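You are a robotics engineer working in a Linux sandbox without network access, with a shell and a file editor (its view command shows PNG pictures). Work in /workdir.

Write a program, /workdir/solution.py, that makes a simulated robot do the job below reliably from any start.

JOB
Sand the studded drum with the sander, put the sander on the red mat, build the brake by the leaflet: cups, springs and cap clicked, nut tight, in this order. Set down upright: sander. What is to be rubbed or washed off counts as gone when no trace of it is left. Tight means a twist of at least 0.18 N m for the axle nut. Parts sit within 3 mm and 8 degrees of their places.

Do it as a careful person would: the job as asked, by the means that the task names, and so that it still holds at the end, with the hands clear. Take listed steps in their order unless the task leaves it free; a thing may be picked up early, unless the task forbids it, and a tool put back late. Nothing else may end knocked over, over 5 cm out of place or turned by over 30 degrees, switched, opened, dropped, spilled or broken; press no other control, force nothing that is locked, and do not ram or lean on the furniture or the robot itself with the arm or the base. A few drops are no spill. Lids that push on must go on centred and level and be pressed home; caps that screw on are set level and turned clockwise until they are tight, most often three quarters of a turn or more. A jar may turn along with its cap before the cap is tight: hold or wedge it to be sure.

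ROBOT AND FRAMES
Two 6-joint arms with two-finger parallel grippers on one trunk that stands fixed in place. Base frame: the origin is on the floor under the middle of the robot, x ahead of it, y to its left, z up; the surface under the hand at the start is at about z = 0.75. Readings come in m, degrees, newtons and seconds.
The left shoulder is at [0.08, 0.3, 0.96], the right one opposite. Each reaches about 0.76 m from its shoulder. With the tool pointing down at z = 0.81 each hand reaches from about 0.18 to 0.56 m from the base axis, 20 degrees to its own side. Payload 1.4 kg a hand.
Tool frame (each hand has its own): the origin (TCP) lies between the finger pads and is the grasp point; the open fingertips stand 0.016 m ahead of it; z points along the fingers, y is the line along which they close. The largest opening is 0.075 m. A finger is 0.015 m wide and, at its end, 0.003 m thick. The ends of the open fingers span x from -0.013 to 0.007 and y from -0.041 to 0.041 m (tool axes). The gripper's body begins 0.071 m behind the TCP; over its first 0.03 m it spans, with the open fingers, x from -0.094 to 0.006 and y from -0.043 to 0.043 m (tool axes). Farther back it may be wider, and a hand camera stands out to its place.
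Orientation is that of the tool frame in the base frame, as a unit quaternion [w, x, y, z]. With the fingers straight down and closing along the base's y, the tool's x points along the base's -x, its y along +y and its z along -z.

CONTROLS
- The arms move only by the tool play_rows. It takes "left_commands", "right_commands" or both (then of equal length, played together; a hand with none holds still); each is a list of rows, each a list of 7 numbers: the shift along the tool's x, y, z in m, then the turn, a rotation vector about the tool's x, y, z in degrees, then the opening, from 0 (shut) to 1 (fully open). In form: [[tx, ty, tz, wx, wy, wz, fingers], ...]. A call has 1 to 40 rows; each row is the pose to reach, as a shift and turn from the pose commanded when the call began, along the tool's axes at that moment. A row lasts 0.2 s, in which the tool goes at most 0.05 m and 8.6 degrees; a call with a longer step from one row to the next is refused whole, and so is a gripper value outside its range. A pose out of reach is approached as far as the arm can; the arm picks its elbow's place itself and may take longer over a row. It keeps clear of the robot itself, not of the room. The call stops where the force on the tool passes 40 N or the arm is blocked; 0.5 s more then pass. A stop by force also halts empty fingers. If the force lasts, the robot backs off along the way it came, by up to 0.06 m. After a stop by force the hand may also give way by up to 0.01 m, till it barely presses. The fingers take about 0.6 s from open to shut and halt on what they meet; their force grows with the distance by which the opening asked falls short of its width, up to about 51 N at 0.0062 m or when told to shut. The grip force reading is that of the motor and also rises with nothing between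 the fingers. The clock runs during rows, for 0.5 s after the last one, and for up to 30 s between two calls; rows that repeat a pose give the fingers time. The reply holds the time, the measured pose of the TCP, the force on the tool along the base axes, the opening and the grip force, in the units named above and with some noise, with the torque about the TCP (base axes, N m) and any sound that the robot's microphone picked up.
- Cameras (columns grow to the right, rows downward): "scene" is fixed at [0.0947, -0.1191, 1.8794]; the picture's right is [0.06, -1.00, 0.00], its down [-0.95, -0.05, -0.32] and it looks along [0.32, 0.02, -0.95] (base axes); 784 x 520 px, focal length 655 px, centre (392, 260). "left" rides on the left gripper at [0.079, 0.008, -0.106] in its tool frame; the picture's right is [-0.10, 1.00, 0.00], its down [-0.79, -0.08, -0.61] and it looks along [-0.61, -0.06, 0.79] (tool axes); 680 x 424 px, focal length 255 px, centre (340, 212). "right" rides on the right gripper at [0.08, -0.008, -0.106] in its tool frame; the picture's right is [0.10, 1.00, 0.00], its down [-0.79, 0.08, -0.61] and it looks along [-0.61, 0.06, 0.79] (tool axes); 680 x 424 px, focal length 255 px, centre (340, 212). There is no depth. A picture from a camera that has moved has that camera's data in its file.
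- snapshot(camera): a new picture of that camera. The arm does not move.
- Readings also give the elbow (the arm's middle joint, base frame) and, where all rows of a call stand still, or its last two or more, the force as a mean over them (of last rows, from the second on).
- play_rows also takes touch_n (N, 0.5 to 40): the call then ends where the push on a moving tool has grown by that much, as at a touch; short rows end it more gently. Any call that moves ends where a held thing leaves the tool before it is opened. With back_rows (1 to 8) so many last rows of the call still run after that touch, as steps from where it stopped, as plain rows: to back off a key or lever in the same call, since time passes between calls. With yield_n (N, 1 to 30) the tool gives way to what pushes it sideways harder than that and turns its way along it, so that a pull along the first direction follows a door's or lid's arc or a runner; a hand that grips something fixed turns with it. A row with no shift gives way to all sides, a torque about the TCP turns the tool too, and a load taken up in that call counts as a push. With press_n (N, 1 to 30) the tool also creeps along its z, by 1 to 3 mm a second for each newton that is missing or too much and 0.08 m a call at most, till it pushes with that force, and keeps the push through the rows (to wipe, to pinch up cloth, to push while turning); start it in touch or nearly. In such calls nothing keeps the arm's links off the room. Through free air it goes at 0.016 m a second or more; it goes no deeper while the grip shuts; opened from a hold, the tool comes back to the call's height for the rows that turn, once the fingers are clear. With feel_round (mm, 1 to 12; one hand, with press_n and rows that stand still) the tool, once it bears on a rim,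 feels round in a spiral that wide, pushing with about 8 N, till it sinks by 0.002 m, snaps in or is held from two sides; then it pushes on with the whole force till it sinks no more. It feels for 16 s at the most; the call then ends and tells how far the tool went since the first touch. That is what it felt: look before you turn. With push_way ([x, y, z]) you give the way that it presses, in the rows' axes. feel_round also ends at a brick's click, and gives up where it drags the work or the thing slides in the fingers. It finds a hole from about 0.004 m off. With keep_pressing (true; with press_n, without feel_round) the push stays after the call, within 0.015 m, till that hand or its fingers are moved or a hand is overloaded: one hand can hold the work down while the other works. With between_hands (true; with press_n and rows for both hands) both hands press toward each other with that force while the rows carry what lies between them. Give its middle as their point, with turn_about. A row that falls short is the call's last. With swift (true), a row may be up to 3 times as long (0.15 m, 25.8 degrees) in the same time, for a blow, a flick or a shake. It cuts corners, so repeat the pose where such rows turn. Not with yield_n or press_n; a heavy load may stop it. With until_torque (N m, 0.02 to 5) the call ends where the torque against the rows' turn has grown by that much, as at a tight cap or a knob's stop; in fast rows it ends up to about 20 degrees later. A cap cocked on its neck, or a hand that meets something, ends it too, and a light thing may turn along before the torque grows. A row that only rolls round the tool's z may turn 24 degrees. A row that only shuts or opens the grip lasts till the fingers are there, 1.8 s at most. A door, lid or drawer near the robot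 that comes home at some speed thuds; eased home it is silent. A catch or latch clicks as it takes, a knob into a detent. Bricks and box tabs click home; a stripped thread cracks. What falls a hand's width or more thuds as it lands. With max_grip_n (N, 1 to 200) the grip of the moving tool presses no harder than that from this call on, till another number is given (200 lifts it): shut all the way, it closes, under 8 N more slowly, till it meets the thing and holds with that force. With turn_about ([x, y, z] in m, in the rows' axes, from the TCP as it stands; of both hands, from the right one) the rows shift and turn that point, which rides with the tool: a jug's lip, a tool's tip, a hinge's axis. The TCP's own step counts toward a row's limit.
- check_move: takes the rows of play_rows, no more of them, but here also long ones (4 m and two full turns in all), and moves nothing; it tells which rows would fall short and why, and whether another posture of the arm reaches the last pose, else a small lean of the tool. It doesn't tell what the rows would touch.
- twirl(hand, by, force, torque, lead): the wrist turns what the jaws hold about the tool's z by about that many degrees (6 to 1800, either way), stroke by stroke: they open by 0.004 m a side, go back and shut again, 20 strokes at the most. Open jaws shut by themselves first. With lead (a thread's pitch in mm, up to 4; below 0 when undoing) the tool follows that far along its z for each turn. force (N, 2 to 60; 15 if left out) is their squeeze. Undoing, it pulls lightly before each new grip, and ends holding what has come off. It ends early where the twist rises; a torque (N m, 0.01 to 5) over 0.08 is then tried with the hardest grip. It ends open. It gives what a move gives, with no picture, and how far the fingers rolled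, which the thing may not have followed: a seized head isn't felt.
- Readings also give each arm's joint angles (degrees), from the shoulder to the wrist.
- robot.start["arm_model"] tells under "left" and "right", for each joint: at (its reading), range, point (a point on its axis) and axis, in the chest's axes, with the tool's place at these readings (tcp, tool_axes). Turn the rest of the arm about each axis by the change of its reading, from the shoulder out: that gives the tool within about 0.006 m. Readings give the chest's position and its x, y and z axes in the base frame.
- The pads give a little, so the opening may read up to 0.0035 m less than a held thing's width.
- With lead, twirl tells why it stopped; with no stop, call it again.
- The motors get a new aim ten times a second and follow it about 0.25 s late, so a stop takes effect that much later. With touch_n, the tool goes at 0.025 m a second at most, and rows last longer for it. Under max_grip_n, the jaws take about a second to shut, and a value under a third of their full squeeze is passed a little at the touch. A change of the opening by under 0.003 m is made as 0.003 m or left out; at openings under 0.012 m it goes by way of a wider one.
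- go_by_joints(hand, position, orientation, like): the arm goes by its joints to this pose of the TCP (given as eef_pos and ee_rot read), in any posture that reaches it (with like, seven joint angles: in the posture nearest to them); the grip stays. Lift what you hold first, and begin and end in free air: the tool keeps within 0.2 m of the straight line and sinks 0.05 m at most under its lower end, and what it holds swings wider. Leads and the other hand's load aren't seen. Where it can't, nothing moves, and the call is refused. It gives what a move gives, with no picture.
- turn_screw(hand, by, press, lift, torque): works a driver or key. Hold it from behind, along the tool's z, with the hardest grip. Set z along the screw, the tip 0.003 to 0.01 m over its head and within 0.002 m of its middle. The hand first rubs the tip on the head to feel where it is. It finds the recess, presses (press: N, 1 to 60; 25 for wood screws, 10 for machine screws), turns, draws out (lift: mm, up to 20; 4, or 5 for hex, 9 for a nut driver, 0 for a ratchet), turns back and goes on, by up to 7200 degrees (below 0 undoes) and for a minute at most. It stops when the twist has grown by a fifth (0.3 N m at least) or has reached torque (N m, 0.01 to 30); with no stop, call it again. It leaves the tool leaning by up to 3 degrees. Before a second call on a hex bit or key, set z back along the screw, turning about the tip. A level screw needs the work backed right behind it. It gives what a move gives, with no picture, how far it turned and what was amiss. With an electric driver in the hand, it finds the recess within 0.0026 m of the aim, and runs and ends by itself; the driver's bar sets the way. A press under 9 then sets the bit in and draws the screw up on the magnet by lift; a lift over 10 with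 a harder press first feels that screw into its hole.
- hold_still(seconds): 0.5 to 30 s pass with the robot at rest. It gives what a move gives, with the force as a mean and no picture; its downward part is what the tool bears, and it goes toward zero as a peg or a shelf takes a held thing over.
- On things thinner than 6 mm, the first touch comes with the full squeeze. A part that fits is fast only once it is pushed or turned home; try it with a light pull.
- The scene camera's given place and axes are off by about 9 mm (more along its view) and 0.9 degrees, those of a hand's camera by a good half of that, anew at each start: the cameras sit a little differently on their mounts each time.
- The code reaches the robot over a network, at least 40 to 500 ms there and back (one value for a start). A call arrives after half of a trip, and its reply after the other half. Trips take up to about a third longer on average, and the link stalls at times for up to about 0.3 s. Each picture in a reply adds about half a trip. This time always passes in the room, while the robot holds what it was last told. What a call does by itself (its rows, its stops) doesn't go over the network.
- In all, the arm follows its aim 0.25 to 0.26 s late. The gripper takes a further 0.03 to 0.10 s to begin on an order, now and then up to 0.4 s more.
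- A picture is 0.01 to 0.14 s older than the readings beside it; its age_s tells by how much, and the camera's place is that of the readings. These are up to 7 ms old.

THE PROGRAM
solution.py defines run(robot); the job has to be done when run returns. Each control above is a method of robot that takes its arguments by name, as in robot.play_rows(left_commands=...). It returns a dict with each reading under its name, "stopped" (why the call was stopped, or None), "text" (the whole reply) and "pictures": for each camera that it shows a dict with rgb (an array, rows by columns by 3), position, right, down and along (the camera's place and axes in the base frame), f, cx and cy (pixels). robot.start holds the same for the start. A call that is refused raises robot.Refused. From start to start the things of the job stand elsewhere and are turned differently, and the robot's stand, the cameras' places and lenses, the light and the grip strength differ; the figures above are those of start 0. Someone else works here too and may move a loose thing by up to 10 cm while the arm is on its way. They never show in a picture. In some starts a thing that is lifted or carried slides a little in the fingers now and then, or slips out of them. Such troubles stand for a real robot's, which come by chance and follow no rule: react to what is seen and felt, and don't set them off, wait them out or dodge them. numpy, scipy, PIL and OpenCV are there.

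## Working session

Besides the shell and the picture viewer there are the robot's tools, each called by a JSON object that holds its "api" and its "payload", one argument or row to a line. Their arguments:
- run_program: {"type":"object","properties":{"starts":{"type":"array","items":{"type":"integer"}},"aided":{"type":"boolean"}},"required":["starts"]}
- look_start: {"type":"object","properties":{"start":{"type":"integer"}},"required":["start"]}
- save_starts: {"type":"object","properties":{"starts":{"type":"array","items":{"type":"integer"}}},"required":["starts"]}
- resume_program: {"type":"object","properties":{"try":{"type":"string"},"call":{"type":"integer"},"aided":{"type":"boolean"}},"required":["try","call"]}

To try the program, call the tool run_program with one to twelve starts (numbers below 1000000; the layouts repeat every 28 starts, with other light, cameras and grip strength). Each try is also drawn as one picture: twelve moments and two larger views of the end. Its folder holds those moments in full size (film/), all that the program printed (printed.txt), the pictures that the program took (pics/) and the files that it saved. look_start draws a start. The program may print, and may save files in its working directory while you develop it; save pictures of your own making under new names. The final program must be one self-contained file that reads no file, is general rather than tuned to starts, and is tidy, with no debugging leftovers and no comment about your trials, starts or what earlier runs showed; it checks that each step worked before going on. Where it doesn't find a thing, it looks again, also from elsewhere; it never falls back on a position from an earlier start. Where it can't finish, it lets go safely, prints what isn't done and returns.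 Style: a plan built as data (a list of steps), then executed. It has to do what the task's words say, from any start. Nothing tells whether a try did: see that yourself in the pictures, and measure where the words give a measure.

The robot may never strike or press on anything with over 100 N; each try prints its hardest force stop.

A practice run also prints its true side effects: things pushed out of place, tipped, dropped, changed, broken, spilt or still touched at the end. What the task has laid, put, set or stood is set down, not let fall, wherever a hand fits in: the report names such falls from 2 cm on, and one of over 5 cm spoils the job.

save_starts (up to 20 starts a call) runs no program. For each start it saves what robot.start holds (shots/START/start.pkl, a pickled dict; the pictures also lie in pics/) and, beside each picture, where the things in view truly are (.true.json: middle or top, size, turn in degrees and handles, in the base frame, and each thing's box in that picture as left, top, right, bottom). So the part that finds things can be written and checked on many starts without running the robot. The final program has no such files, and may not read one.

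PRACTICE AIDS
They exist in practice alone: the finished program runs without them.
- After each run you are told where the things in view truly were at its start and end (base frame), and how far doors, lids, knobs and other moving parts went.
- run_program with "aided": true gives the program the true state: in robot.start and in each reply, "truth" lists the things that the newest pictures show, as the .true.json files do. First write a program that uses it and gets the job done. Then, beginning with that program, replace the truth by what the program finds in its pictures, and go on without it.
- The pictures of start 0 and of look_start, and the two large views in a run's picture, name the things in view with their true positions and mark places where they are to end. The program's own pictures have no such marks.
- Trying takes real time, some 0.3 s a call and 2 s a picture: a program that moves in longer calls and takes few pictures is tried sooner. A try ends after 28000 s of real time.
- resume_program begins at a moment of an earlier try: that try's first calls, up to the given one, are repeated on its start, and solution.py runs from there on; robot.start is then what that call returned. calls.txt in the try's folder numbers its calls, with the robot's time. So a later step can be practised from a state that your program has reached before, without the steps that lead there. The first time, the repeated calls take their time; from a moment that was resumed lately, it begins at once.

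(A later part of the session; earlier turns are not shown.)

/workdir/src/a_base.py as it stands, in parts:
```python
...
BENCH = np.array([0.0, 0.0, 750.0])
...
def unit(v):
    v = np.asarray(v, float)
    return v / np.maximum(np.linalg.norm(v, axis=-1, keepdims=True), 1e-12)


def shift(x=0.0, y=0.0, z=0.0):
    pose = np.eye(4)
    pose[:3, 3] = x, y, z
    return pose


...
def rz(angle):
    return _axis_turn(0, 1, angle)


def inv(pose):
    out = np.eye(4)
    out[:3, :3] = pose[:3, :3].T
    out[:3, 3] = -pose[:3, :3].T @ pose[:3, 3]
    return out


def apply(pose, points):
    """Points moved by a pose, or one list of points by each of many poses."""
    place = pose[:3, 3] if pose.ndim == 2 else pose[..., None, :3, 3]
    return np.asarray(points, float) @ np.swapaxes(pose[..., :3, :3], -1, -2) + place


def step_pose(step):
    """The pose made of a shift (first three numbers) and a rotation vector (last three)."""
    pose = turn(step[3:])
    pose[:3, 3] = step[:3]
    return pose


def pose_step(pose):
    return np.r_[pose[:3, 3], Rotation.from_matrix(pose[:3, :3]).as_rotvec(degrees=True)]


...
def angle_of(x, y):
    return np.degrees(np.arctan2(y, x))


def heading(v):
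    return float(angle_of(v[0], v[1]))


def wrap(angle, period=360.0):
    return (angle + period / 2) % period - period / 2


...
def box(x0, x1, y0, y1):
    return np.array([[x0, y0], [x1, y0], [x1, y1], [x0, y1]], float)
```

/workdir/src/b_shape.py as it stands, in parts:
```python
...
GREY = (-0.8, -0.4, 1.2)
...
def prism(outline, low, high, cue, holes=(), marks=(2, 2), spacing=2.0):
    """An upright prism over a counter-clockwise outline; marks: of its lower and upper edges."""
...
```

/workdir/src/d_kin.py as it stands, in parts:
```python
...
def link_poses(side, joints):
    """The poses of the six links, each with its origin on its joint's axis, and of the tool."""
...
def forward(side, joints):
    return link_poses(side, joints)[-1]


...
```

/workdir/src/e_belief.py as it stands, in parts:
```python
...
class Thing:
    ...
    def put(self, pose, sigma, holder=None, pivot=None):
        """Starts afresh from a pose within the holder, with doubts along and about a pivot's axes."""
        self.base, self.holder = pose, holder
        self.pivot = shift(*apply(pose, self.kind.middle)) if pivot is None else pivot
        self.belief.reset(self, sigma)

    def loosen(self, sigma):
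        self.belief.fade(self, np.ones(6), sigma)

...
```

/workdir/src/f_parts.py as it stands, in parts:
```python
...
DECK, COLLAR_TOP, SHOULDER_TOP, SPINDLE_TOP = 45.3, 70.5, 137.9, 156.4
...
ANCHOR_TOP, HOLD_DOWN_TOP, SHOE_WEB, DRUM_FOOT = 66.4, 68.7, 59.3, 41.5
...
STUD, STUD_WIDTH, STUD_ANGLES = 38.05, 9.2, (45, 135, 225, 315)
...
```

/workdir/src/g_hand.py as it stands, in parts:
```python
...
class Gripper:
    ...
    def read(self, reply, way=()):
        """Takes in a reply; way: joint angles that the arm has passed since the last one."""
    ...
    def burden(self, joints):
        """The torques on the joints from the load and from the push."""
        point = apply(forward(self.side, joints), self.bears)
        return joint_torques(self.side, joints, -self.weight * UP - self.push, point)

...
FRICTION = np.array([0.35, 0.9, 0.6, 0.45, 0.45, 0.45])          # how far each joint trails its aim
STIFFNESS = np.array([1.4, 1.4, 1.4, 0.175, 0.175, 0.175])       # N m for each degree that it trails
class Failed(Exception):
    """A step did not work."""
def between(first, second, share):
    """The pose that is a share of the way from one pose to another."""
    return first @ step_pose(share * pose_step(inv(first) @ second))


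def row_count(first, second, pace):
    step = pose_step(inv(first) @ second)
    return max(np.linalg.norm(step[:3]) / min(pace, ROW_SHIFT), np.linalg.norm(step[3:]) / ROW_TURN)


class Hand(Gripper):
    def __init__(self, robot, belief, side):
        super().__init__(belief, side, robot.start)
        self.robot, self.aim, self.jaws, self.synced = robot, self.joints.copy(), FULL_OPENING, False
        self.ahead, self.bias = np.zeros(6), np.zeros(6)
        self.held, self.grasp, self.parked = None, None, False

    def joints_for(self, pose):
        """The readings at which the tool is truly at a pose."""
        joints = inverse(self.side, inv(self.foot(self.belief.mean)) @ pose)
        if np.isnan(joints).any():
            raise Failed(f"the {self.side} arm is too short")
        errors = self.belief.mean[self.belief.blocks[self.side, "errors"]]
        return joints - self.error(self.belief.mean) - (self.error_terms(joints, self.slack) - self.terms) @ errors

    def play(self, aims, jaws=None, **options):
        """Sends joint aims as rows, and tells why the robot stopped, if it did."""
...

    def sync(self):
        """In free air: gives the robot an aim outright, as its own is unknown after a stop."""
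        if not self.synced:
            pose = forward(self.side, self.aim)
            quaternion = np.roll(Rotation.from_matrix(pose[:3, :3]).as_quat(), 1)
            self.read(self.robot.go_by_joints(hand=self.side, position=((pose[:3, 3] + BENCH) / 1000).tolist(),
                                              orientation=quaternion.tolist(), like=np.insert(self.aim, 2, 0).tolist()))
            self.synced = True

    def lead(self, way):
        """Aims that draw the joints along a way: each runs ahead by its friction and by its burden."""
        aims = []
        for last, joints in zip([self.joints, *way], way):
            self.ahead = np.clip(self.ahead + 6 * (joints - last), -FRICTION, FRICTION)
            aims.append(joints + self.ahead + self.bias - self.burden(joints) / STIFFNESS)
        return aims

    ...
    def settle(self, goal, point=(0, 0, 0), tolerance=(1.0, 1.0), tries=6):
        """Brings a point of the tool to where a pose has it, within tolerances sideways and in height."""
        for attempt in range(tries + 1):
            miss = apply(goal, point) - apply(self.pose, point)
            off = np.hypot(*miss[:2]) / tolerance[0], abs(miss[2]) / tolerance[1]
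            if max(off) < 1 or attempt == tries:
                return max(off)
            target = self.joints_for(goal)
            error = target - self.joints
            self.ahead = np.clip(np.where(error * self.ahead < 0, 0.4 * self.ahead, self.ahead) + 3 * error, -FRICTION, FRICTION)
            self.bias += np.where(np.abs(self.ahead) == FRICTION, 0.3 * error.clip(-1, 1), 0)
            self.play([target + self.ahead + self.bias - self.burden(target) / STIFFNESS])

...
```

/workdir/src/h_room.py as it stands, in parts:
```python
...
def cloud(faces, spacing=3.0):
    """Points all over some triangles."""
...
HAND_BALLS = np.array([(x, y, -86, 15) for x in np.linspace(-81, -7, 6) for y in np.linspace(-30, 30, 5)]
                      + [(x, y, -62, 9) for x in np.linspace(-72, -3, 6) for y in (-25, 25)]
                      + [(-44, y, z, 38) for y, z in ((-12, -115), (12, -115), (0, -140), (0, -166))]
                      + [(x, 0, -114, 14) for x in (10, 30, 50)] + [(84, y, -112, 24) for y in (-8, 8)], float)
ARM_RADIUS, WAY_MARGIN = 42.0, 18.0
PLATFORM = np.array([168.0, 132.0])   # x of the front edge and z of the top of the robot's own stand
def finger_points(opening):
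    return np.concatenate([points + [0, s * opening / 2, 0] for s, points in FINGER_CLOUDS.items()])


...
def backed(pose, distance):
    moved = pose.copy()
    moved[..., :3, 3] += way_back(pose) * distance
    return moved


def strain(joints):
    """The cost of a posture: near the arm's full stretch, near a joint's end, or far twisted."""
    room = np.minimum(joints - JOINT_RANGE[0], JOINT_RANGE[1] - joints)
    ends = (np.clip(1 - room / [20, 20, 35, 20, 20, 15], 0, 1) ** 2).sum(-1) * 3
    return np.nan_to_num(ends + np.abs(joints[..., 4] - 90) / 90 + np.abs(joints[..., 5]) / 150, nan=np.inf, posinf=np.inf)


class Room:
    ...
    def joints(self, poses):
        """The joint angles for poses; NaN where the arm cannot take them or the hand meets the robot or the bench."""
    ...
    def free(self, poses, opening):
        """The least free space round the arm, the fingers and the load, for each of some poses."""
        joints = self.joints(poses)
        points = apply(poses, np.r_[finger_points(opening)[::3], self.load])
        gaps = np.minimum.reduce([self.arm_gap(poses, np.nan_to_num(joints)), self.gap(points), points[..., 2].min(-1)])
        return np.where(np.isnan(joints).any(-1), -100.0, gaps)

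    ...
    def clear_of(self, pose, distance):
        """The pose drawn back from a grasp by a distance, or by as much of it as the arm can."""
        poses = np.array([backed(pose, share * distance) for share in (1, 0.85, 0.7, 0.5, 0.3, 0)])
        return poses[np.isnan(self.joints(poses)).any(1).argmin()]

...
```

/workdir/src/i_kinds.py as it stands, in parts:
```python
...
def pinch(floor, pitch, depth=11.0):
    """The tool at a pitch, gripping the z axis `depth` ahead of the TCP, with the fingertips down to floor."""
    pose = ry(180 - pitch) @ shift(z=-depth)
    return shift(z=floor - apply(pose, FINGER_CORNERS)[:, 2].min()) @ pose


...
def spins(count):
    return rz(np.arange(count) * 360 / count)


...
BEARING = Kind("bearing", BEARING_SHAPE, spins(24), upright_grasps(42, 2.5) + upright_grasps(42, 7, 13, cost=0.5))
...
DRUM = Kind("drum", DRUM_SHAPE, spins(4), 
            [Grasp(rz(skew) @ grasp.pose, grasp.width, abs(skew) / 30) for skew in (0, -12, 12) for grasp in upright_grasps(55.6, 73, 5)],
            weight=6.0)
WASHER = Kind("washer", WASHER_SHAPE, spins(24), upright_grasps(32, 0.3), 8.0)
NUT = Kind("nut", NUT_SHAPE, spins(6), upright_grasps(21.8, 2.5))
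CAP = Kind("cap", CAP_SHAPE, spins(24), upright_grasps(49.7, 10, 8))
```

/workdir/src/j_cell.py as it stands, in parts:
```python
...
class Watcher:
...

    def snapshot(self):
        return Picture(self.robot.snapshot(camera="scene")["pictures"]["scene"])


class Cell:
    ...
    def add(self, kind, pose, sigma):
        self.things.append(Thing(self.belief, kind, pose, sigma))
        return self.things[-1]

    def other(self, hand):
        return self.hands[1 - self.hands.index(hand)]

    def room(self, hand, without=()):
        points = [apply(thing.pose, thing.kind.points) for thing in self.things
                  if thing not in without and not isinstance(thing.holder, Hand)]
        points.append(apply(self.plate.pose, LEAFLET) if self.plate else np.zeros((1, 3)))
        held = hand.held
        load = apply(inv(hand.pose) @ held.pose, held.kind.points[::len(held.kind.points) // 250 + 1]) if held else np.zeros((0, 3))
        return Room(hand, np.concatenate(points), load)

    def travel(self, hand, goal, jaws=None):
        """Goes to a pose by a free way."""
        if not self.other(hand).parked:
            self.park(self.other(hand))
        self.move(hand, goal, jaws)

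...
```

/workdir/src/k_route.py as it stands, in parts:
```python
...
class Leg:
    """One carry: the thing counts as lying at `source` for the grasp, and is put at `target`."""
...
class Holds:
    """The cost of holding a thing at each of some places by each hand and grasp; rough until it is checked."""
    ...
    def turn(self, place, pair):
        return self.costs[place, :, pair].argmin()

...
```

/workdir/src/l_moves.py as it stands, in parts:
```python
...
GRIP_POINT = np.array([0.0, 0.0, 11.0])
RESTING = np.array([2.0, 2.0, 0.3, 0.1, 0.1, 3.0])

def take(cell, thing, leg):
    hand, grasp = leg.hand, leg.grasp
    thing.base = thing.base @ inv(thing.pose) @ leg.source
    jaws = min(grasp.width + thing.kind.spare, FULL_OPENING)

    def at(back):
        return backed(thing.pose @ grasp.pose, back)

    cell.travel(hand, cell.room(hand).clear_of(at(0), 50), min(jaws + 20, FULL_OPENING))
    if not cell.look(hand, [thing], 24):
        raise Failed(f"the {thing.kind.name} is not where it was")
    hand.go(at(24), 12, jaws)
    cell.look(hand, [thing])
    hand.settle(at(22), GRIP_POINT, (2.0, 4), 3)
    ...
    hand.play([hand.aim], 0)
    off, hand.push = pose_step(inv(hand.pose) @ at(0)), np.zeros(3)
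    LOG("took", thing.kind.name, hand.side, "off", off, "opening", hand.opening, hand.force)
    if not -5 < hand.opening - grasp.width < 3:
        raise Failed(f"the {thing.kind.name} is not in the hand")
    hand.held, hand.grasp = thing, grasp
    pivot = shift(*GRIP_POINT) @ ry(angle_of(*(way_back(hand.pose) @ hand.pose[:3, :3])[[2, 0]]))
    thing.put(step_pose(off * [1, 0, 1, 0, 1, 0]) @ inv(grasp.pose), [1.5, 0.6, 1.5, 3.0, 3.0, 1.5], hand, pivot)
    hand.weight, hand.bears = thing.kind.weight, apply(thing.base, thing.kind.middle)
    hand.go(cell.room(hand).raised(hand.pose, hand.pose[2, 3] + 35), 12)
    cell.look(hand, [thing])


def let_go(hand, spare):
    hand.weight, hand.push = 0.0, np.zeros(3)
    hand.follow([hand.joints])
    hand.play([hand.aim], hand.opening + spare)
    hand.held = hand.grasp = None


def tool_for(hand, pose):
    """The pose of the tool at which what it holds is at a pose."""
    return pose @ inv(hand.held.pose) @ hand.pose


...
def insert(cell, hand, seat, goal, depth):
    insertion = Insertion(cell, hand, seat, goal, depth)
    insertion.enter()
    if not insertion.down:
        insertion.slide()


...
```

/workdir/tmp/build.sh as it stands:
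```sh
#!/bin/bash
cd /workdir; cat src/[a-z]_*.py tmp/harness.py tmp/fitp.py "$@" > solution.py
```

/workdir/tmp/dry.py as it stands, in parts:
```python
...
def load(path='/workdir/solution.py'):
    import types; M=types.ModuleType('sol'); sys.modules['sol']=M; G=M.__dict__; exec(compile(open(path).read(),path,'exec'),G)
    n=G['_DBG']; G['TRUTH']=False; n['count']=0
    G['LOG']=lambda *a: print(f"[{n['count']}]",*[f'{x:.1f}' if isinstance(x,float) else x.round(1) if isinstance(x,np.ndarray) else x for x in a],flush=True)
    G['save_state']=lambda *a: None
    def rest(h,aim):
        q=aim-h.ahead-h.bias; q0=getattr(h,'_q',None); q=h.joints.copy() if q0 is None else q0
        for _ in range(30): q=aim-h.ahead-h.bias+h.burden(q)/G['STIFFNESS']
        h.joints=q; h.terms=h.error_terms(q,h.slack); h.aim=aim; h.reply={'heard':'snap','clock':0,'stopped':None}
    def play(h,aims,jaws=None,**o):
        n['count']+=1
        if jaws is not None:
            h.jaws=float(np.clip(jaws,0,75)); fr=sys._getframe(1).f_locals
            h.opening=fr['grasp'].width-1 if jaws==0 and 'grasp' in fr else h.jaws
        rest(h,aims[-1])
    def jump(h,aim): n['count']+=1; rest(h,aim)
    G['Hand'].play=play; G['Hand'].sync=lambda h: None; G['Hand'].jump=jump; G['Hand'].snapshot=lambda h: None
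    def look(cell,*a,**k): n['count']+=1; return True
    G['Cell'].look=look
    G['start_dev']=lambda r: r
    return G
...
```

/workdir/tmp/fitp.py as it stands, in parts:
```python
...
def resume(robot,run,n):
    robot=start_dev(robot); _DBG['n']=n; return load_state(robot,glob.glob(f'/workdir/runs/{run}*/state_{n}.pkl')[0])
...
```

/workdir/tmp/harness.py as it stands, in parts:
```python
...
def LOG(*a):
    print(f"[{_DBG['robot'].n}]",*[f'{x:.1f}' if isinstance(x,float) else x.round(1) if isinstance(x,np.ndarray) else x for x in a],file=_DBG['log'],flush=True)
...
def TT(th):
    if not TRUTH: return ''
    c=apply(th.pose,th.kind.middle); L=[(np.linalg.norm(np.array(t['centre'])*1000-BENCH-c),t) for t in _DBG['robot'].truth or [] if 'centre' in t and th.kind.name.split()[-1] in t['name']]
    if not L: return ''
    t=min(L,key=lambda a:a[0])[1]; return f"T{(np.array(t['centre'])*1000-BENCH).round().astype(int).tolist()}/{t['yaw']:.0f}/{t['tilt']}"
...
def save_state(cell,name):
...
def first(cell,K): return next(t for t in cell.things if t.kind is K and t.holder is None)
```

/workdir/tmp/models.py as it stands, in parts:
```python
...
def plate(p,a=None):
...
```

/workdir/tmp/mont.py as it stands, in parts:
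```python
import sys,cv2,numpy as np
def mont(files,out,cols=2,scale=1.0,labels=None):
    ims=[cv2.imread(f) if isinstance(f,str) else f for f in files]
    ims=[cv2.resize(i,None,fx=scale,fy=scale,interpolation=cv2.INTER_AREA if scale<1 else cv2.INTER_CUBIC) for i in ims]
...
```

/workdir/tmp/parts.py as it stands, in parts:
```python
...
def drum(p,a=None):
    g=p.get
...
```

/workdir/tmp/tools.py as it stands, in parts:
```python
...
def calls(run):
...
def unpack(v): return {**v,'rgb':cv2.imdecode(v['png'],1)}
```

```bash
cd /workdir && tmp/e <<'E'
cut('src/g_hand.py','    def sync(self):','    def lead(self, way):','''    def jump(self, aim):
        """Gives the robot a joint aim outright, and tells why it stopped, if it did."""
        pose = forward(self.side, aim)
        quaternion = np.roll(Rotation.from_matrix(pose[:3, :3]).as_quat(), 1)
        self.reply = self.robot.go_by_joints(hand=self.side, position=((pose[:3, 3] + BENCH) / 1000).tolist(),
                                             orientation=quaternion.tolist(), like=np.insert(aim, 2, 0).tolist())
        self.read(self.reply)
        self.synced = not self.reply["stopped"]
        self.aim = aim if self.synced else self.joints.copy()
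        return self.reply["stopped"]

    def sync(self):
        """In free air: the robot's own aim is unknown after a stop."""
        if not self.synced:
            self.jump(self.aim)

''')
cut('src/g_hand.py','            target = self.joints_for(goal)\n            error','    def snapshot(self):','''            self.play([self.nudge(self.joints_for(goal))])

    def nudge(self, target):
        """The aim that works the joints, which have stuck short of a target, on towards it."""
        error = target - self.joints
        self.ahead = np.clip(np.where(error * self.ahead < 0, 0.4 * self.ahead, self.ahead) + 3 * error, -FRICTION, FRICTION)
        self.bias += np.where(np.abs(self.ahead) == FRICTION, 0.3 * error.clip(-1, 1), 0)
        return target + self.ahead + self.bias - self.burden(target) / STIFFNESS

    @property
    def points(self):
        """Points all over the hand and the forearm."""
        elbow, wrist, swing = (link[:3, 3] for link in link_poses(self.side, self.joints)[2:5])
        centres = np.r_[apply(self.pose, HAND_BALLS[:, :3]), np.linspace(elbow, wrist, 8), [swing]]
        radii = np.r_[HAND_BALLS[:, 3], [ARM_RADIUS] * 9]
        skin = centres[:, None] + radii[:, None, None] * ALL_ROUND
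        return np.r_[skin.reshape(-1, 3), apply(self.pose, finger_points(self.opening))]

''')
sub('src/h_room.py','ARM_RADIUS, WAY_MARGIN','ALL_ROUND = unit(cloud(prism(box(-1, 1, -1, 1), -1, 1, GREY).faces, 0.6))\nARM_RADIUS, WAY_MARGIN')
sub('src/j_cell.py','''    def room(self, hand, without=()):
        points = [apply(thing.pose, thing.kind.points) for thing in self.things
                  if thing not in without and not isinstance(thing.holder, Hand)]
''','''    def room(self, hand, without=()):
        points = [apply(thing.pose, thing.kind.points) for thing in self.things
                  if thing not in without and not isinstance(thing.holder, Hand)]
        if self.other(hand).stays:
            points.append(self.other(hand).points)
''')
sub('src/j_cell.py','''        if not self.other(hand).parked:
''','''        if not self.other(hand).parked and not self.other(hand).stays:
''')
sub('src/g_hand.py','''class Hand(Gripper):
''','''class Hand(Gripper):
    stays = False   # where it is, while the other one moves

''')
sub('src/i_kinds.py',''',
            weight=6.0)''',')')
E
cat > src/n_drum.py <<'E'


# ---------------------------------------------------------------------------------------------
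# The drum is too heavy for one hand. It is slid to where both reach it and carried by two studs.
# ---------------------------------------------------------------------------------------------

STUD_GRASPS = np.array([rz(45) @ shift(STUD) @ rz(180 + skew) @ pinch(68.5, pitch, 12)
                        for skew in (0, -10, 10, -20, 20) for pitch in (42, 48, 54, 61, 66)])
STUD_COSTS = np.repeat([0, 0.05, 0.05, 0.2, 0.2], 5)
BOTH_GRASPS = spins(2)[:, None] @ STUD_GRASPS
CARRY_HEIGHT, DRUM_RADIUS = SPINDLE_TOP + 20, 94.0


def carry_plan(cell, drum, places, costs):
    """The best of some places to lift the drum from, with each hand's grasp and the pose to seat it in."""
    rooms = [cell.room(hand, [drum]) for hand in cell.hands]
    seats = cell.plate.pose @ shift(z=DRUM_FOOT) @ spins(36)

    def strains(poses):
        high = poses.copy()
        high[:, 2, 3] = CARRY_HEIGHT
        return np.stack([strain(room.joints(np.stack([poses, high])[:, :, None] @ grasps)).max(0) + STUD_COSTS
                         for room, grasps in zip(rooms, BOTH_GRASPS)], 1)

    picks, ends = strains(places), strains(seats)
    bounds, checked = costs + picks.min(2).sum(1), np.zeros(len(places), bool)
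    while bounds.min() < np.inf:
        k = bounds.argmin()
        for room, grasps, own in zip(rooms, BOTH_GRASPS, picks[k]) if not checked[k] else ():
            tools = places[k] @ grasps
            gaps = np.minimum(room.free(tools, 20), room.free(backed(tools, 45), 20))
            own += np.where(gaps > 6, np.clip(1 - gaps / 20, 0, 1), np.inf)
        both = picks[k] + ends
        turned = np.abs(wrap(angle_of(*seats[:, :2, 0].T) - heading(places[k, :3, 0]))) / 200
        totals = both.min(2).sum(1) + turned
        if checked[k]:
            LOG("carry plan", bounds[k], apply(inv(cell.plate.pose), places[k, :3, 3]), heading(places[k, :3, 0]), both[totals.argmin()].argmin(1), totals.argmin() * 10)
            return places[k], BOTH_GRASPS[[0, 1], both[totals.argmin()].argmin(1)], seats[totals.argmin()]
        bounds[k], checked[k] = costs[k] + totals.min(), True
    return None


def in_the_way(cell, drum, goals):
    """For each other thing, how near it comes to the drum on its straight way to each of some spots."""
    start = drum.pose[:2, 3]
    gaps = {}
    for thing in cell.things:
        if thing is not drum and not thing.holder:
            points = apply(thing.pose, thing.kind.points[::len(thing.kind.points) // 400 + 1])[:, :2] - start
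            ways = goals - start
            shares = np.clip(ways @ points.T / np.maximum(np.square(ways).sum(1, keepdims=True), 1), 0, 1)
            gaps[thing] = np.linalg.norm(points - shares[..., None] * ways[:, None], axis=2).min(1) - DRUM_RADIUS
    return gaps


def lifting_place(cell, drum):
    """Where to slide the drum to; small things that lie in the way count against a spot."""
    spots = apply(cell.plate.pose, np.mgrid[-170:41:15, -260:-99:15, 0:1].reshape(3, -1).T)[:, :2]
    costs = np.linalg.norm(spots - drum.pose[:2, 3], axis=1) / 400
    for thing, gaps in in_the_way(cell, drum, spots).items():
        movable = thing.kind in (NUT, BEARING, CAP)
        costs += np.where(gaps > min(10, gaps.max() - 2), np.clip(1 - gaps / 25, 0, 1) / 2, 1.5 if movable else np.inf)
    spots, costs = spots[costs < np.inf], costs[costs < np.inf]
    turns = np.arange(-45, 315, 10)
    places = np.array([shift(*spot) @ rz(heading(drum.pose[:3, 0]) + turns) for spot in spots]).reshape(-1, 4, 4)
    plan = carry_plan(cell, drum, places, np.add.outer(costs, np.abs(wrap(turns, 90)) / 90).ravel())
    if plan is None:
        raise Failed("there is no place where both hands can lift the drum")
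    return plan[0] @ rz(-90 * round(heading((inv(drum.pose) @ plan[0])[:3, 0]) / 90))


def slide_drum(cell, drum, goal):
    """Draws the drum along the bench by its hub."""
    pairs = [(hand, grasp) for hand in cell.hands for grasp in DRUM.grasps]
    holds = Holds({hand: cell.room(hand, [drum]) for hand in cell.hands}, pairs, np.stack([drum.pose, goal])[:, None] @ DRUM.turns,
                  DRUM.spare, [grasp.cost for _, grasp in pairs])
    for turned, pair in zip(*np.unravel_index(holds.costs.sum(0).argsort(None)[:80], holds.costs.shape[1:])):
        hand, grasp = pairs[pair]
        if holds.costs[:, turned, pair].sum() < np.inf and holds.rooms[hand].free(holds.tools[:, turned, pair], 70).min() > 6:
            break
    else:
        raise Failed("no hand can slide the drum")
    goal = goal @ DRUM.turns[turned]
    grip(cell, drum, Leg(hand, grasp, drum.pose @ DRUM.turns[turned], goal, True))
    force, hand.bears = 6.0, GRIP_POINT
    for _ in range(40):
        before, rest = drum.pose, pose_step(inv(drum.pose) @ goal) * [1, 1, 0, 0, 0, 1]
        distance = np.linalg.norm(rest[:2])
        LOG("slide", force, rest, hand.force, TT(drum))
        if distance < 6 and abs(rest[5]) < 5:
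            break
        level = shift(*before[:2, 3]) @ rz(heading(before[:3, 0]))
        hand.push = force * level[:3, :3] @ rest[:3] / max(distance, 8)
        step = step_pose(np.r_[rest[:3] * min(1, 15 / distance), 0, 0, np.clip(rest[5], -10, 10)])
        if hand.jump(hand.lead([hand.joints_for(tool_for(hand, level @ step))])[0]):
            break
        moved = np.linalg.norm(pose_step(inv(before) @ drum.pose))
        force = min(force + np.clip((8 - moved) / 5, -1, 1), 13)
    hand.push = np.zeros(3)
    hand.jump(hand.joints.copy())
    let_go(hand, DRUM.spare)
    drum.put(shift(*drum.pose[:2, 3]) @ rz(heading(drum.pose[:3, 0])), RESTING)
    hand.go(cell.room(hand).clear_of(hand.pose, 50), 12)
    cell.look(hand, [drum], 16)


class Yoke:
    """Both hands as one holder of the drum."""

    def __init__(self, cell, drum):
        self.cell, self.drum, self.hands = cell, drum, cell.hands

    def frame(self, x):
        poses, motions = zip(*(hand.frame(x) for hand in self.hands))
        points = [apply(pose, GRIP_POINT) for pose in poses]
        moves = [motion[:3].T + np.cross(np.radians(motion[3:].T), point) for motion, point in zip(motions, points)]
        middle, span = (points[0] + points[1]) / 2, points[0] - points[1]
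        along, up = unit(span), unit(np.cross(span, poses[1][:3, 1] - poses[0][:3, 1]))
        pose = shift(*middle)
        pose[:3, :3] = np.c_[along, np.cross(up, along), up]
        spin = (np.degrees(np.cross(span, moves[0] - moves[1])) / (span @ span)
                + np.outer(along @ (motions[0][3:] + motions[1][3:]), along) / 2)
        return pose, np.c_[(moves[0] + moves[1]) / 2 - np.cross(np.radians(spin), middle), spin].T

    def targets(self, goal):
        return [hand.joints_for(goal @ inv(self.drum.pose) @ hand.pose) for hand in self.hands]

    def send(self, aims):
        """The hands take their aims in turn."""
        for hand, aim in zip(self.hands, aims):
            trouble = hand.jump(aim)
            self.cell.other(hand).read(hand.reply)
            if trouble or hand.opening < STUD_WIDTH / 2:
                raise Failed(f"the {hand.side} hand lost the drum: {trouble}")
        LOG("  y", pose_step(inv(self.cell.plate.pose) @ self.drum.pose), *[(round(float(h.weight), 1), h.force.round().tolist(), round(h.opening, 1)) for h in self.hands], TT(self.drum))

    def weigh(self, goal):
        """Corrects each hand's share of the weight by how much too low or too high its stud hangs."""
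        for hand in self.hands:
            stud = apply(inv(self.drum.pose) @ hand.pose, GRIP_POINT)
            miss = apply(goal, stud)[2] - apply(self.drum.pose, stud)[2]
            hand.weight = min(hand.weight + np.clip(0.05 * miss, -1.5, 1.5), PAYLOAD)

    def go(self, goal, pace=25.0):
        start = self.drum.pose
        count = int(np.ceil(row_count(start, goal, pace)))
        for k in range(1, count + 1):
            pose = between(start, goal, k / count)
            self.send([hand.lead([target])[0] for hand, target in zip(self.hands, self.targets(pose))])
            self.weigh(pose)

    def settle(self, goal, tolerance, tries):
        """Tolerances: sideways at the drum's bore, in height, and of its tilt."""
        for attempt in range(tries + 1):
            miss = pose_step(inv(goal @ shift(z=BORE_FOOT)) @ self.drum.pose @ shift(z=BORE_FOOT))
            off = np.max([np.hypot(*miss[:2]), abs(miss[2]), np.hypot(*miss[3:5])] / np.array(tolerance))
            if off < 1 or attempt == tries:
                return off
            self.weigh(goal)
            self.send([hand.nudge(target) for hand, target in zip(self.hands, self.targets(goal))])

    def look(self, things=()):
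        self.drum.loosen([0.3, 0.3, 0.3, 0.3, 0.5, 0.3])
        for hand in self.hands:
            self.cell.look(hand, [self.drum, *things])


PAYLOAD, BORE_FOOT = 13.7, 41.0


def take_drum(cell, drum, place, grasps):
    drum.base = drum.base @ inv(drum.pose) @ place
    for hand, grasp in zip(cell.hands, grasps):
        cell.travel(hand, backed(drum.pose @ grasp, 45), 40)
        if not cell.look(hand, [drum], 24):
            raise Failed("the drum is not where it was")
        hand.go(backed(drum.pose @ grasp, 26), 12, STUD_WIDTH + 10)
        cell.look(hand, [drum])
        hand.settle(backed(drum.pose @ grasp, 24), GRIP_POINT, (1.5, 3), 4)
        hand.go(drum.pose @ grasp, 6)
        hand.settle(drum.pose @ grasp, GRIP_POINT, (1.5, 1.2))
        hand.play([hand.aim], 0)
        LOG("stud", pose_step(inv(drum.pose @ grasp) @ hand.pose), hand.opening)
        hand.stays, hand.bears = True, GRIP_POINT
        if not -5 < hand.opening - STUD_WIDTH < 3:
            raise Failed("a stud of the drum is not in the hand")
    yoke = Yoke(cell, drum)
    cell.hands[0].read(cell.hands[1].reply)
    drum.put(inv(yoke.frame(cell.belief.mean)[0]) @ drum.pose, [1, 1, 1, 0.5, 1, 1], yoke)
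    yoke.look()
    return yoke
E
tmp/e <<'E'
sub('src/l_moves.py','''def take(cell, thing, leg):
    hand, grasp = leg.hand, leg.grasp
''','''def grip(cell, thing, leg):
    hand, grasp = leg.hand, leg.grasp
''')
sub('src/l_moves.py','''    hand.weight, hand.bears = thing.kind.weight''','''

def take(cell, thing, leg):
    hand = leg.hand
    grip(cell, thing, leg)
    hand.weight, hand.bears = thing.kind.weight''')
E
cat > tmp/run12.py <<'E'
def run(robot):
    cell=resume(robot,'033',455)
    try:
        D=first(cell,DRUM); P=cell.plate; D.loosen([3,3,0,0,0,2])
        goal=lifting_place(cell,D); LOG({t.kind.name:g.round().tolist() for t,g in in_the_way(cell,D,goal[None,:2,3]).items()})
        slide_drum(cell,D,goal); save_state(cell,'slid')
        place,grasps,seat=carry_plan(cell,D,D.pose@DRUM.turns,np.zeros(4))
        y=take_drum(cell,D,place,grasps); cell.yoke=y; cell.seat=seat; save_state(cell,'studs')
        g=D.pose.copy()
        for w in (4,8,10):
            for h in cell.hands: h.weight=w
            y.send([h.lead([t])[0] for h,t in zip(y.hands,y.targets(g))])
        y.settle(shift(z=25)@g,(4,6,1.5),10); y.look(); robot.snapshot(camera='scene') if hasattr(robot,'snapshot') else 0
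        y.go(shift(z=3)@g)
        for w in (9,5,0):
            for h in cell.hands: h.weight=w
            y.send([h.lead([t])[0] for h,t in zip(y.hands,y.targets(g))])
    except Exception: LOG(_tb.format_exc()[-700:])
E
tmp/build.sh tmp/run12.py; time python tmp/dry.py 24 | cut -c1-220 | tail -50
```

```text
[0] carry plan 3.9 [ -50.  -215.     0.5] 56.0 [21 18] 50
[0] {'sander': [37.0], 'red mat': [31.0], 'bearing': [225.0], 'washer': [110.0], 'nut': [56.0], 'cap': [508.0], 'stand': [97.0], 'rack': [312.0], 'plate': [34.0]}
[6] took drum left off [-0. -0. -0.  0. -0. -0.] opening 54.6 [ 0.2  0.4 -0.7]
[6] slide 6.0 [-58.  -19.2   0.   -0.    0.    5. ] [ 0.2  0.4 -0.7] 
[7] slide 5.0 [-44.9 -10.8  -0.   -0.    0.   -0. ] [ 0.2  0.4 -0.7] 
[8] slide 4.0 [-30.4  -7.4  -0.   -0.    0.   -0. ] [ 0.2  0.4 -0.7] 
[9] slide 3.0 [-15.8  -4.    0.   -0.    0.   -0. ] [ 0.2  0.4 -0.7] 
[10] slide 2.0 [-1.3 -0.4  0.  -0.   0.  -0. ] [ 0.2  0.4 -0.7] 
[15] carry plan 3.6 [ -51.7 -207.4    0.5] 55.7 [21 18] 50
[21] Traceback (most recent call last):
  File "/workdir/solution.py", line 2029, in run
    y=take_drum(cell,D,place,grasps); cell.yoke=y; cell.seat=seat; save_state(cell,'studs')
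  File "/workdir/solution.py", line 1899, in take_drum
    hand.play([hand.aim], 0)
    ~~~~~~~~~^^^^^^^^^^^^^^^
  File "/workdir/tmp/dry.py", line 18, in play
    h.opening=fr['grasp'].width-1 if jaws==0 and 'grasp' in fr else h.jaws
              ^^^^^^^^^^^^^^^^^
AttributeError: 'numpy.ndarray' object has no attribute 'width'

real	0m7.833s
user	0m7.835s
sys	0m0.184s
```

```bash
cd /workdir && sed -i "s/fr\['grasp'\].width-1/getattr(fr['grasp'],'width',9.2)-1/; s/G\['Hand'\].play=play;/G['Hand'].play=play; G['Hand'].read=lambda h,r,way=(): G['Gripper'].read(h,r,way) if 'left_opening' in r else None;/" tmp/dry.py && python tmp/dry.py 24 | cut -c1-220 | tail -14
```

```text
[8] slide 4.0 [-30.4  -7.4  -0.   -0.    0.   -0. ] [ 0.2  0.4 -0.7] 
[9] slide 3.0 [-15.8  -4.    0.   -0.    0.   -0. ] [ 0.2  0.4 -0.7] 
[10] slide 2.0 [-1.3 -0.4  0.  -0.   0.  -0. ] [ 0.2  0.4 -0.7] 
[15] carry plan 3.6 [ -51.7 -207.4    0.5] 55.7 [21 18] 50
[21] stud [ 0.   0.1  0.  -0.   0.   0. ] 8.2
[27] stud [ 0.  0. -0. -0.  0.  0.] 8.2
[31]   y [ -51.6 -207.3    0.4    0.    -0.    55.8] (4.0, [0.0, 0.0, -1.0], 8.2) (4.0, [1.0, -1.0, 1.0], 8.2) 
[33]   y [ -51.6 -207.3    0.4    0.    -0.    55.7] (8.0, [0.0, 0.0, -1.0], 8.2) (8.0, [1.0, -1.0, 1.0], 8.2) 
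[35]   y [ -51.6 -207.3    0.4    0.1   -0.    55.7] (10.0, [0.0, 0.0, -1.0], 8.2) (10.0, [1.0, -1.0, 1.0], 8.2) 
[37]   y [ -51.6 -207.3   25.4    0.1   -0.    55.7] (11.3, [0.0, 0.0, -1.0], 8.2) (11.3, [1.0, -1.0, 1.0], 8.2) 
[41]   y [ -51.6 -207.3    3.4    0.1   -0.    55.7] (11.3, [0.0, 0.0, -1.0], 8.2) (11.3, [1.0, -1.0, 1.0], 8.2) 
[43]   y [ -51.6 -207.3    0.4    0.1   -0.    55.7] (9.0, [0.0, 0.0, -1.0], 8.2) (9.0, [1.0, -1.0, 1.0], 8.2) 
[45]   y [ -51.6 -207.3    0.4    0.    -0.    55.8] (5.0, [0.0, 0.0, -1.0], 8.2) (5.0, [1.0, -1.0, 1.0], 8.2) 
[47]   y [ -51.7 -207.4    0.5    0.    -0.    55.8] (0.0, [0.0, 0.0, -1.0], 8.2) (0.0, [1.0, -1.0, 1.0], 8.2) 
```

{"api": "resume_program", "payload": {
  "try": "runs/033_start24",
  "call": 455,
  "aided": true
}}

```text
start 24: the program ran to its end; ended at 709 s after 65 calls; force stops 0; side effects: br drum is still touched; picture: runs/043_start24/film.png
truly, at the start (base frame, m): sander middle [0.343, -0.138, 0.768], turned -103.0 degrees; studded drum middle [0.55, -0.166, 0.798], turned 51.0 degrees; red mat top [0.36, -0.27, 0.755], turned -90.0 degrees; wheel cylinder middle [0.366, 0.378, 0.763], turned 72.0 degrees; relined shoe middle [0.484, 0.415, 0.764], turned 77.0 degrees; wheel bearing middle [0.345, 0.108, 0.756], turned -36.0 degrees; relined shoe middle [0.422, 0.275, 0.764], turned -97.0 degrees; wheel bearing middle [0.406, 0.184, 0.756], turned 49.0 degrees; spacer tube middle [0.425, 0.061, 0.772], turned -174.0 degrees; axle washer middle [0.365, 0.035, 0.763], turned -90.0 degrees; hold-down cup middle [0.533, 0.488, 0.756], turned -8.0 degrees; hold-down cup middle [0.375, 0.44, 0.756], turned -128.0 degrees; return spring middle [0.653, 0.217, 0.754],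 turned -140.0 degrees; return spring middle [0.625, 0.376, 0.754], turned -17.0 degrees; axle nut middle [0.384, -0.025, 0.756], turned -144.0 degrees; dust cap middle [0.639, 0.47, 0.765], turned 4.0 degrees
truly, at the end (base frame, m): sander middle [0.343, -0.138, 0.768], turned -103.0 degrees; studded drum middle [0.5, -0.141, 0.798], turned 57.0 degrees; red mat top [0.36, -0.27, 0.755], turned -90.0 degrees; relined shoe middle [0.544, 0.109, 0.809], turned 90.0 degrees; relined shoe middle [0.544, 0.031, 0.809], turned -90.0 degrees; wheel bearing middle [0.407, 0.184, 0.756], turned 50.0 degrees; axle washer middle [0.365, 0.035, 0.763], turned -90.0 degrees; hold-down cup middle [0.545, 0.014, 0.817], turned -148.0 degrees; axle nut middle [0.384, -0.025, 0.756], turned -144.0 degrees; dust cap middle [0.639, 0.47, 0.765], turned 4.0 degrees; cork-lined disc middle [0.455, -0.5, 0.819], turned 0.0 degrees; cork-lined disc middle [0.455, -0.53, 0.819], turned 0.0 degrees; brake leaflet middle [0.834, 0.068, 0.883], turned -96.0 degrees; cork-lined disc middle [0.455, -0.56, 0.819], turned 0.0 degrees; cork-lined disc middle [0.455, -0.59, 0.819], turned 0.0 degrees; cork-lined disc middle [0.455, -0.62, 0.819], turned 0.0 degrees
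```

```bash
cd /workdir && grep -v '   T ' runs/$(ls runs | tail -1)/log.txt | cut -c1-200 | tail -60
```

```text
[0] carry plan 3.9 [ -50.  -215.     0.5] 56.0 [21 18] 50
[0] {'sander': [37.0], 'red mat': [31.0], 'bearing': [225.0], 'washer': [110.0], 'nut': [56.0], 'cap': [508.0], 'stand': [97.0], 'rack': [312.0], 'plate': [34.0]}
[2] look l drum:0.62/239 f0.83 s4.4 
[4] look l drum:0.56/262 f0.83 s2.2 
[11] took drum left off [ 0.7 -0.4 -0.   0.4  0.1  0.3] opening 53.8 [1.5 0.9 0.1]
[11] slide 6.0 [-56.2 -17.8   0.    0.   -0.    5.3] [1.5 0.9 0.1] T[550, -166, 48]/51/0
[12] slide 5.7 [-49.  -12.5   0.    0.    0.    0.7] [ 9.2 -3.6  0.4] T[542, -160, 48]/55/0
[13] slide 5.6 [-40.9 -10.5   0.    0.    0.    0. ] [ 8.9 -4.9  0.9] T[535, -157, 48]/56/0
[14] slide 5.4 [-32.3  -8.5   0.    0.    0.   -0.3] [ 9.  -4.3 -0.3] T[526, -153, 48]/57/0
[15] slide 5.5 [-24.7  -7.7   0.    0.    0.   -0.5] [ 9.7 -4.5  0.3] T[520, -150, 48]/57/0
[16] slide 5.6 [-17.6  -6.5   0.    0.    0.   -0.6] [ 8.9 -4.7 -0.3] T[514, -146, 48]/57/0
[17] slide 5.7 [-10.3  -5.2   0.    0.    0.   -0.4] [ 8.9 -3.4 -0.5] T[507, -144, 48]/57/0
[18] slide 6.2 [-5.2 -3.   0.   0.   0.  -0.6] [ 7.8 -1.2 -0.4] T[502, -142, 48]/57/0
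[19] slide 7.2 [-5.  -3.   0.   0.   0.  -0.4] [ 6.8 -0.9  1.1] T[502, -142, 48]/57/0
[24] look l drum:0.60/269 f0.83 s2.9 
[24] saved slid 479
[24] carry plan 3.7 [ -45.1 -214.4    0.3] 54.9 [22 18] 50
[26] look l drum:0.61/355 f0.82 s5.0 
[28] look l drum:0.57/301 f0.80 s2.8 
[30] stud [-0.2 -0.1  0.2  0.1 -0.4 -0.1] 9.2
[32] look r drum:0.52/339 f0.64 s3.3 
[34] look r drum:0.54/230 f0.43 s2.7 
[40] stud [-1.1 -0.8  0.4  0.1 -0.2  0.1] 9.2
[41] look l drum:0.57/178 f0.64 s3.2 
[42] look r drum:0.62/160 f0.70 s2.6 
[42] saved studs 497
[44]   y [ -43.3 -214.6   -0.2   -0.8    0.3   56.9] (4.0, [-1.0, 1.0, -0.0], 9.2) (4.0, [2.0, -2.0, -2.0], 9.2) T[502, -142, 48]/57/0
[46]   y [ -43.5 -214.3   -0.6   -0.2    0.2   56.5] (8.0, [-4.0, 4.0, -7.0], 9.2) (8.0, [-2.0, 2.0, -6.0], 9.2) T[502, -142, 48]/57/0
[48]   y [ -43.2 -214.5   -0.4   -0.1    0.1   56.8] (10.0, [1.0, -1.0, -11.0], 9.2) (10.0, [-3.0, 0.0, -9.0], 9.2) T[502, -143, 48]/57/0
[50]   y [ -46.9 -215.4   10.1   -1.8    1.4   56.8] (11.2, [0.0, -1.0, -12.0], 9.2) (11.3, [-2.0, 2.0, -16.0], 9.2) T[498, -142, 57]/57/2
[52]   y [ -44.4 -214.3   17.    -1.     0.4   56.8] (12.0, [-0.0, 0.0, -14.0], 9.2) (12.0, [1.0, 0.0, -13.0], 9.2) T[500, -141, 64]/57/0
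[54]   y [ -41.9 -215.3   24.    -0.5   -0.1   57.4] (12.4, [-0.0, 1.0, -14.0], 9.2) (12.3, [0.0, -0.0, -14.0], 9.2) T[503, -143, 71]/57/0
[55] look l drum:0.53/174 f0.62 s2.4 
[56] look r drum:0.60/150 f0.70 s1.6 
[58]   y [ -38.5 -215.4   17.1   -0.7   -0.7   56.5] (12.4, [-1.0, 1.0, -11.0], 9.2) (12.3, [0.0, -1.0, -11.0], 9.2) T[507, -143, 67]/57/1
[60]   y [ -45.4 -211.8    2.3    0.3    0.5   56.1] (9.0, [-0.0, -1.0, -11.0], 9.2) (9.0, [-0.0, 3.0, -11.0], 9.2) T[500, -140, 51]/57/1
[62]   y [ -44.9 -213.2    0.2   -0.3    0.2   56.8] (5.0, [1.0, -0.0, -5.0], 9.2) (5.0, [-2.0, 1.0, -7.0], 9.2) T[500, -141, 48]/57/0
[64]   y [ -44.1 -212.2    0.6   -0.3   -0.1   56.2] (0.0, [-1.0, -0.0, -1.0], 9.2) (0.0, [-2.0, 1.0, -1.0], 9.2) T[500, -141, 48]/57/0
```

```bash
cd /workdir && cat > tmp/v4.py <<'E'
import sys; sys.path.insert(0,"/workdir/tmp")
from tools import *
run=sys.argv[1] if sys.argv[1]!='-' else sorted(os.listdir('runs'))[-1]; ns=eval(sys.argv[2]); z=float(sys.argv[3]) if len(sys.argv)>3 else .7
ims=[]; n=0
for name,kw,r in calls(run):
    if name=='overlay' and kw['n'] in ns and ims:
        im=ims[-1]
        for i,p in enumerate(kw['px']):
            for q in p[::2]:
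                q=((q if kw['side']=='scene' else [679,423]-q)*z*16).round().astype(int)
                if np.abs(q).max()<1e5: cv2.circle(im,tuple(q.tolist()),8,[(0,255,0),(255,0,255),(255,255,0)][i%3],-1,cv2.LINE_AA,4)
    if name in('start','overlay'): continue
    n+=1
    if name=='snapshot' and n in ns:
        im=unpack(r['pictures'][kw['camera']])['rgb'][...,::-1]
        if kw['camera']!='scene': im=im[::-1,::-1]
        ims.append(cv2.resize(im,None,fx=z,fy=z,interpolation=cv2.INTER_AREA).copy())
mont(ims,'tmp/m1.png',int(sys.argv[4]) if len(sys.argv)>4 else min(3,len(ims)))
E
python tmp/v4.py - 55,56,57 .7
```

```text
(no output)
```

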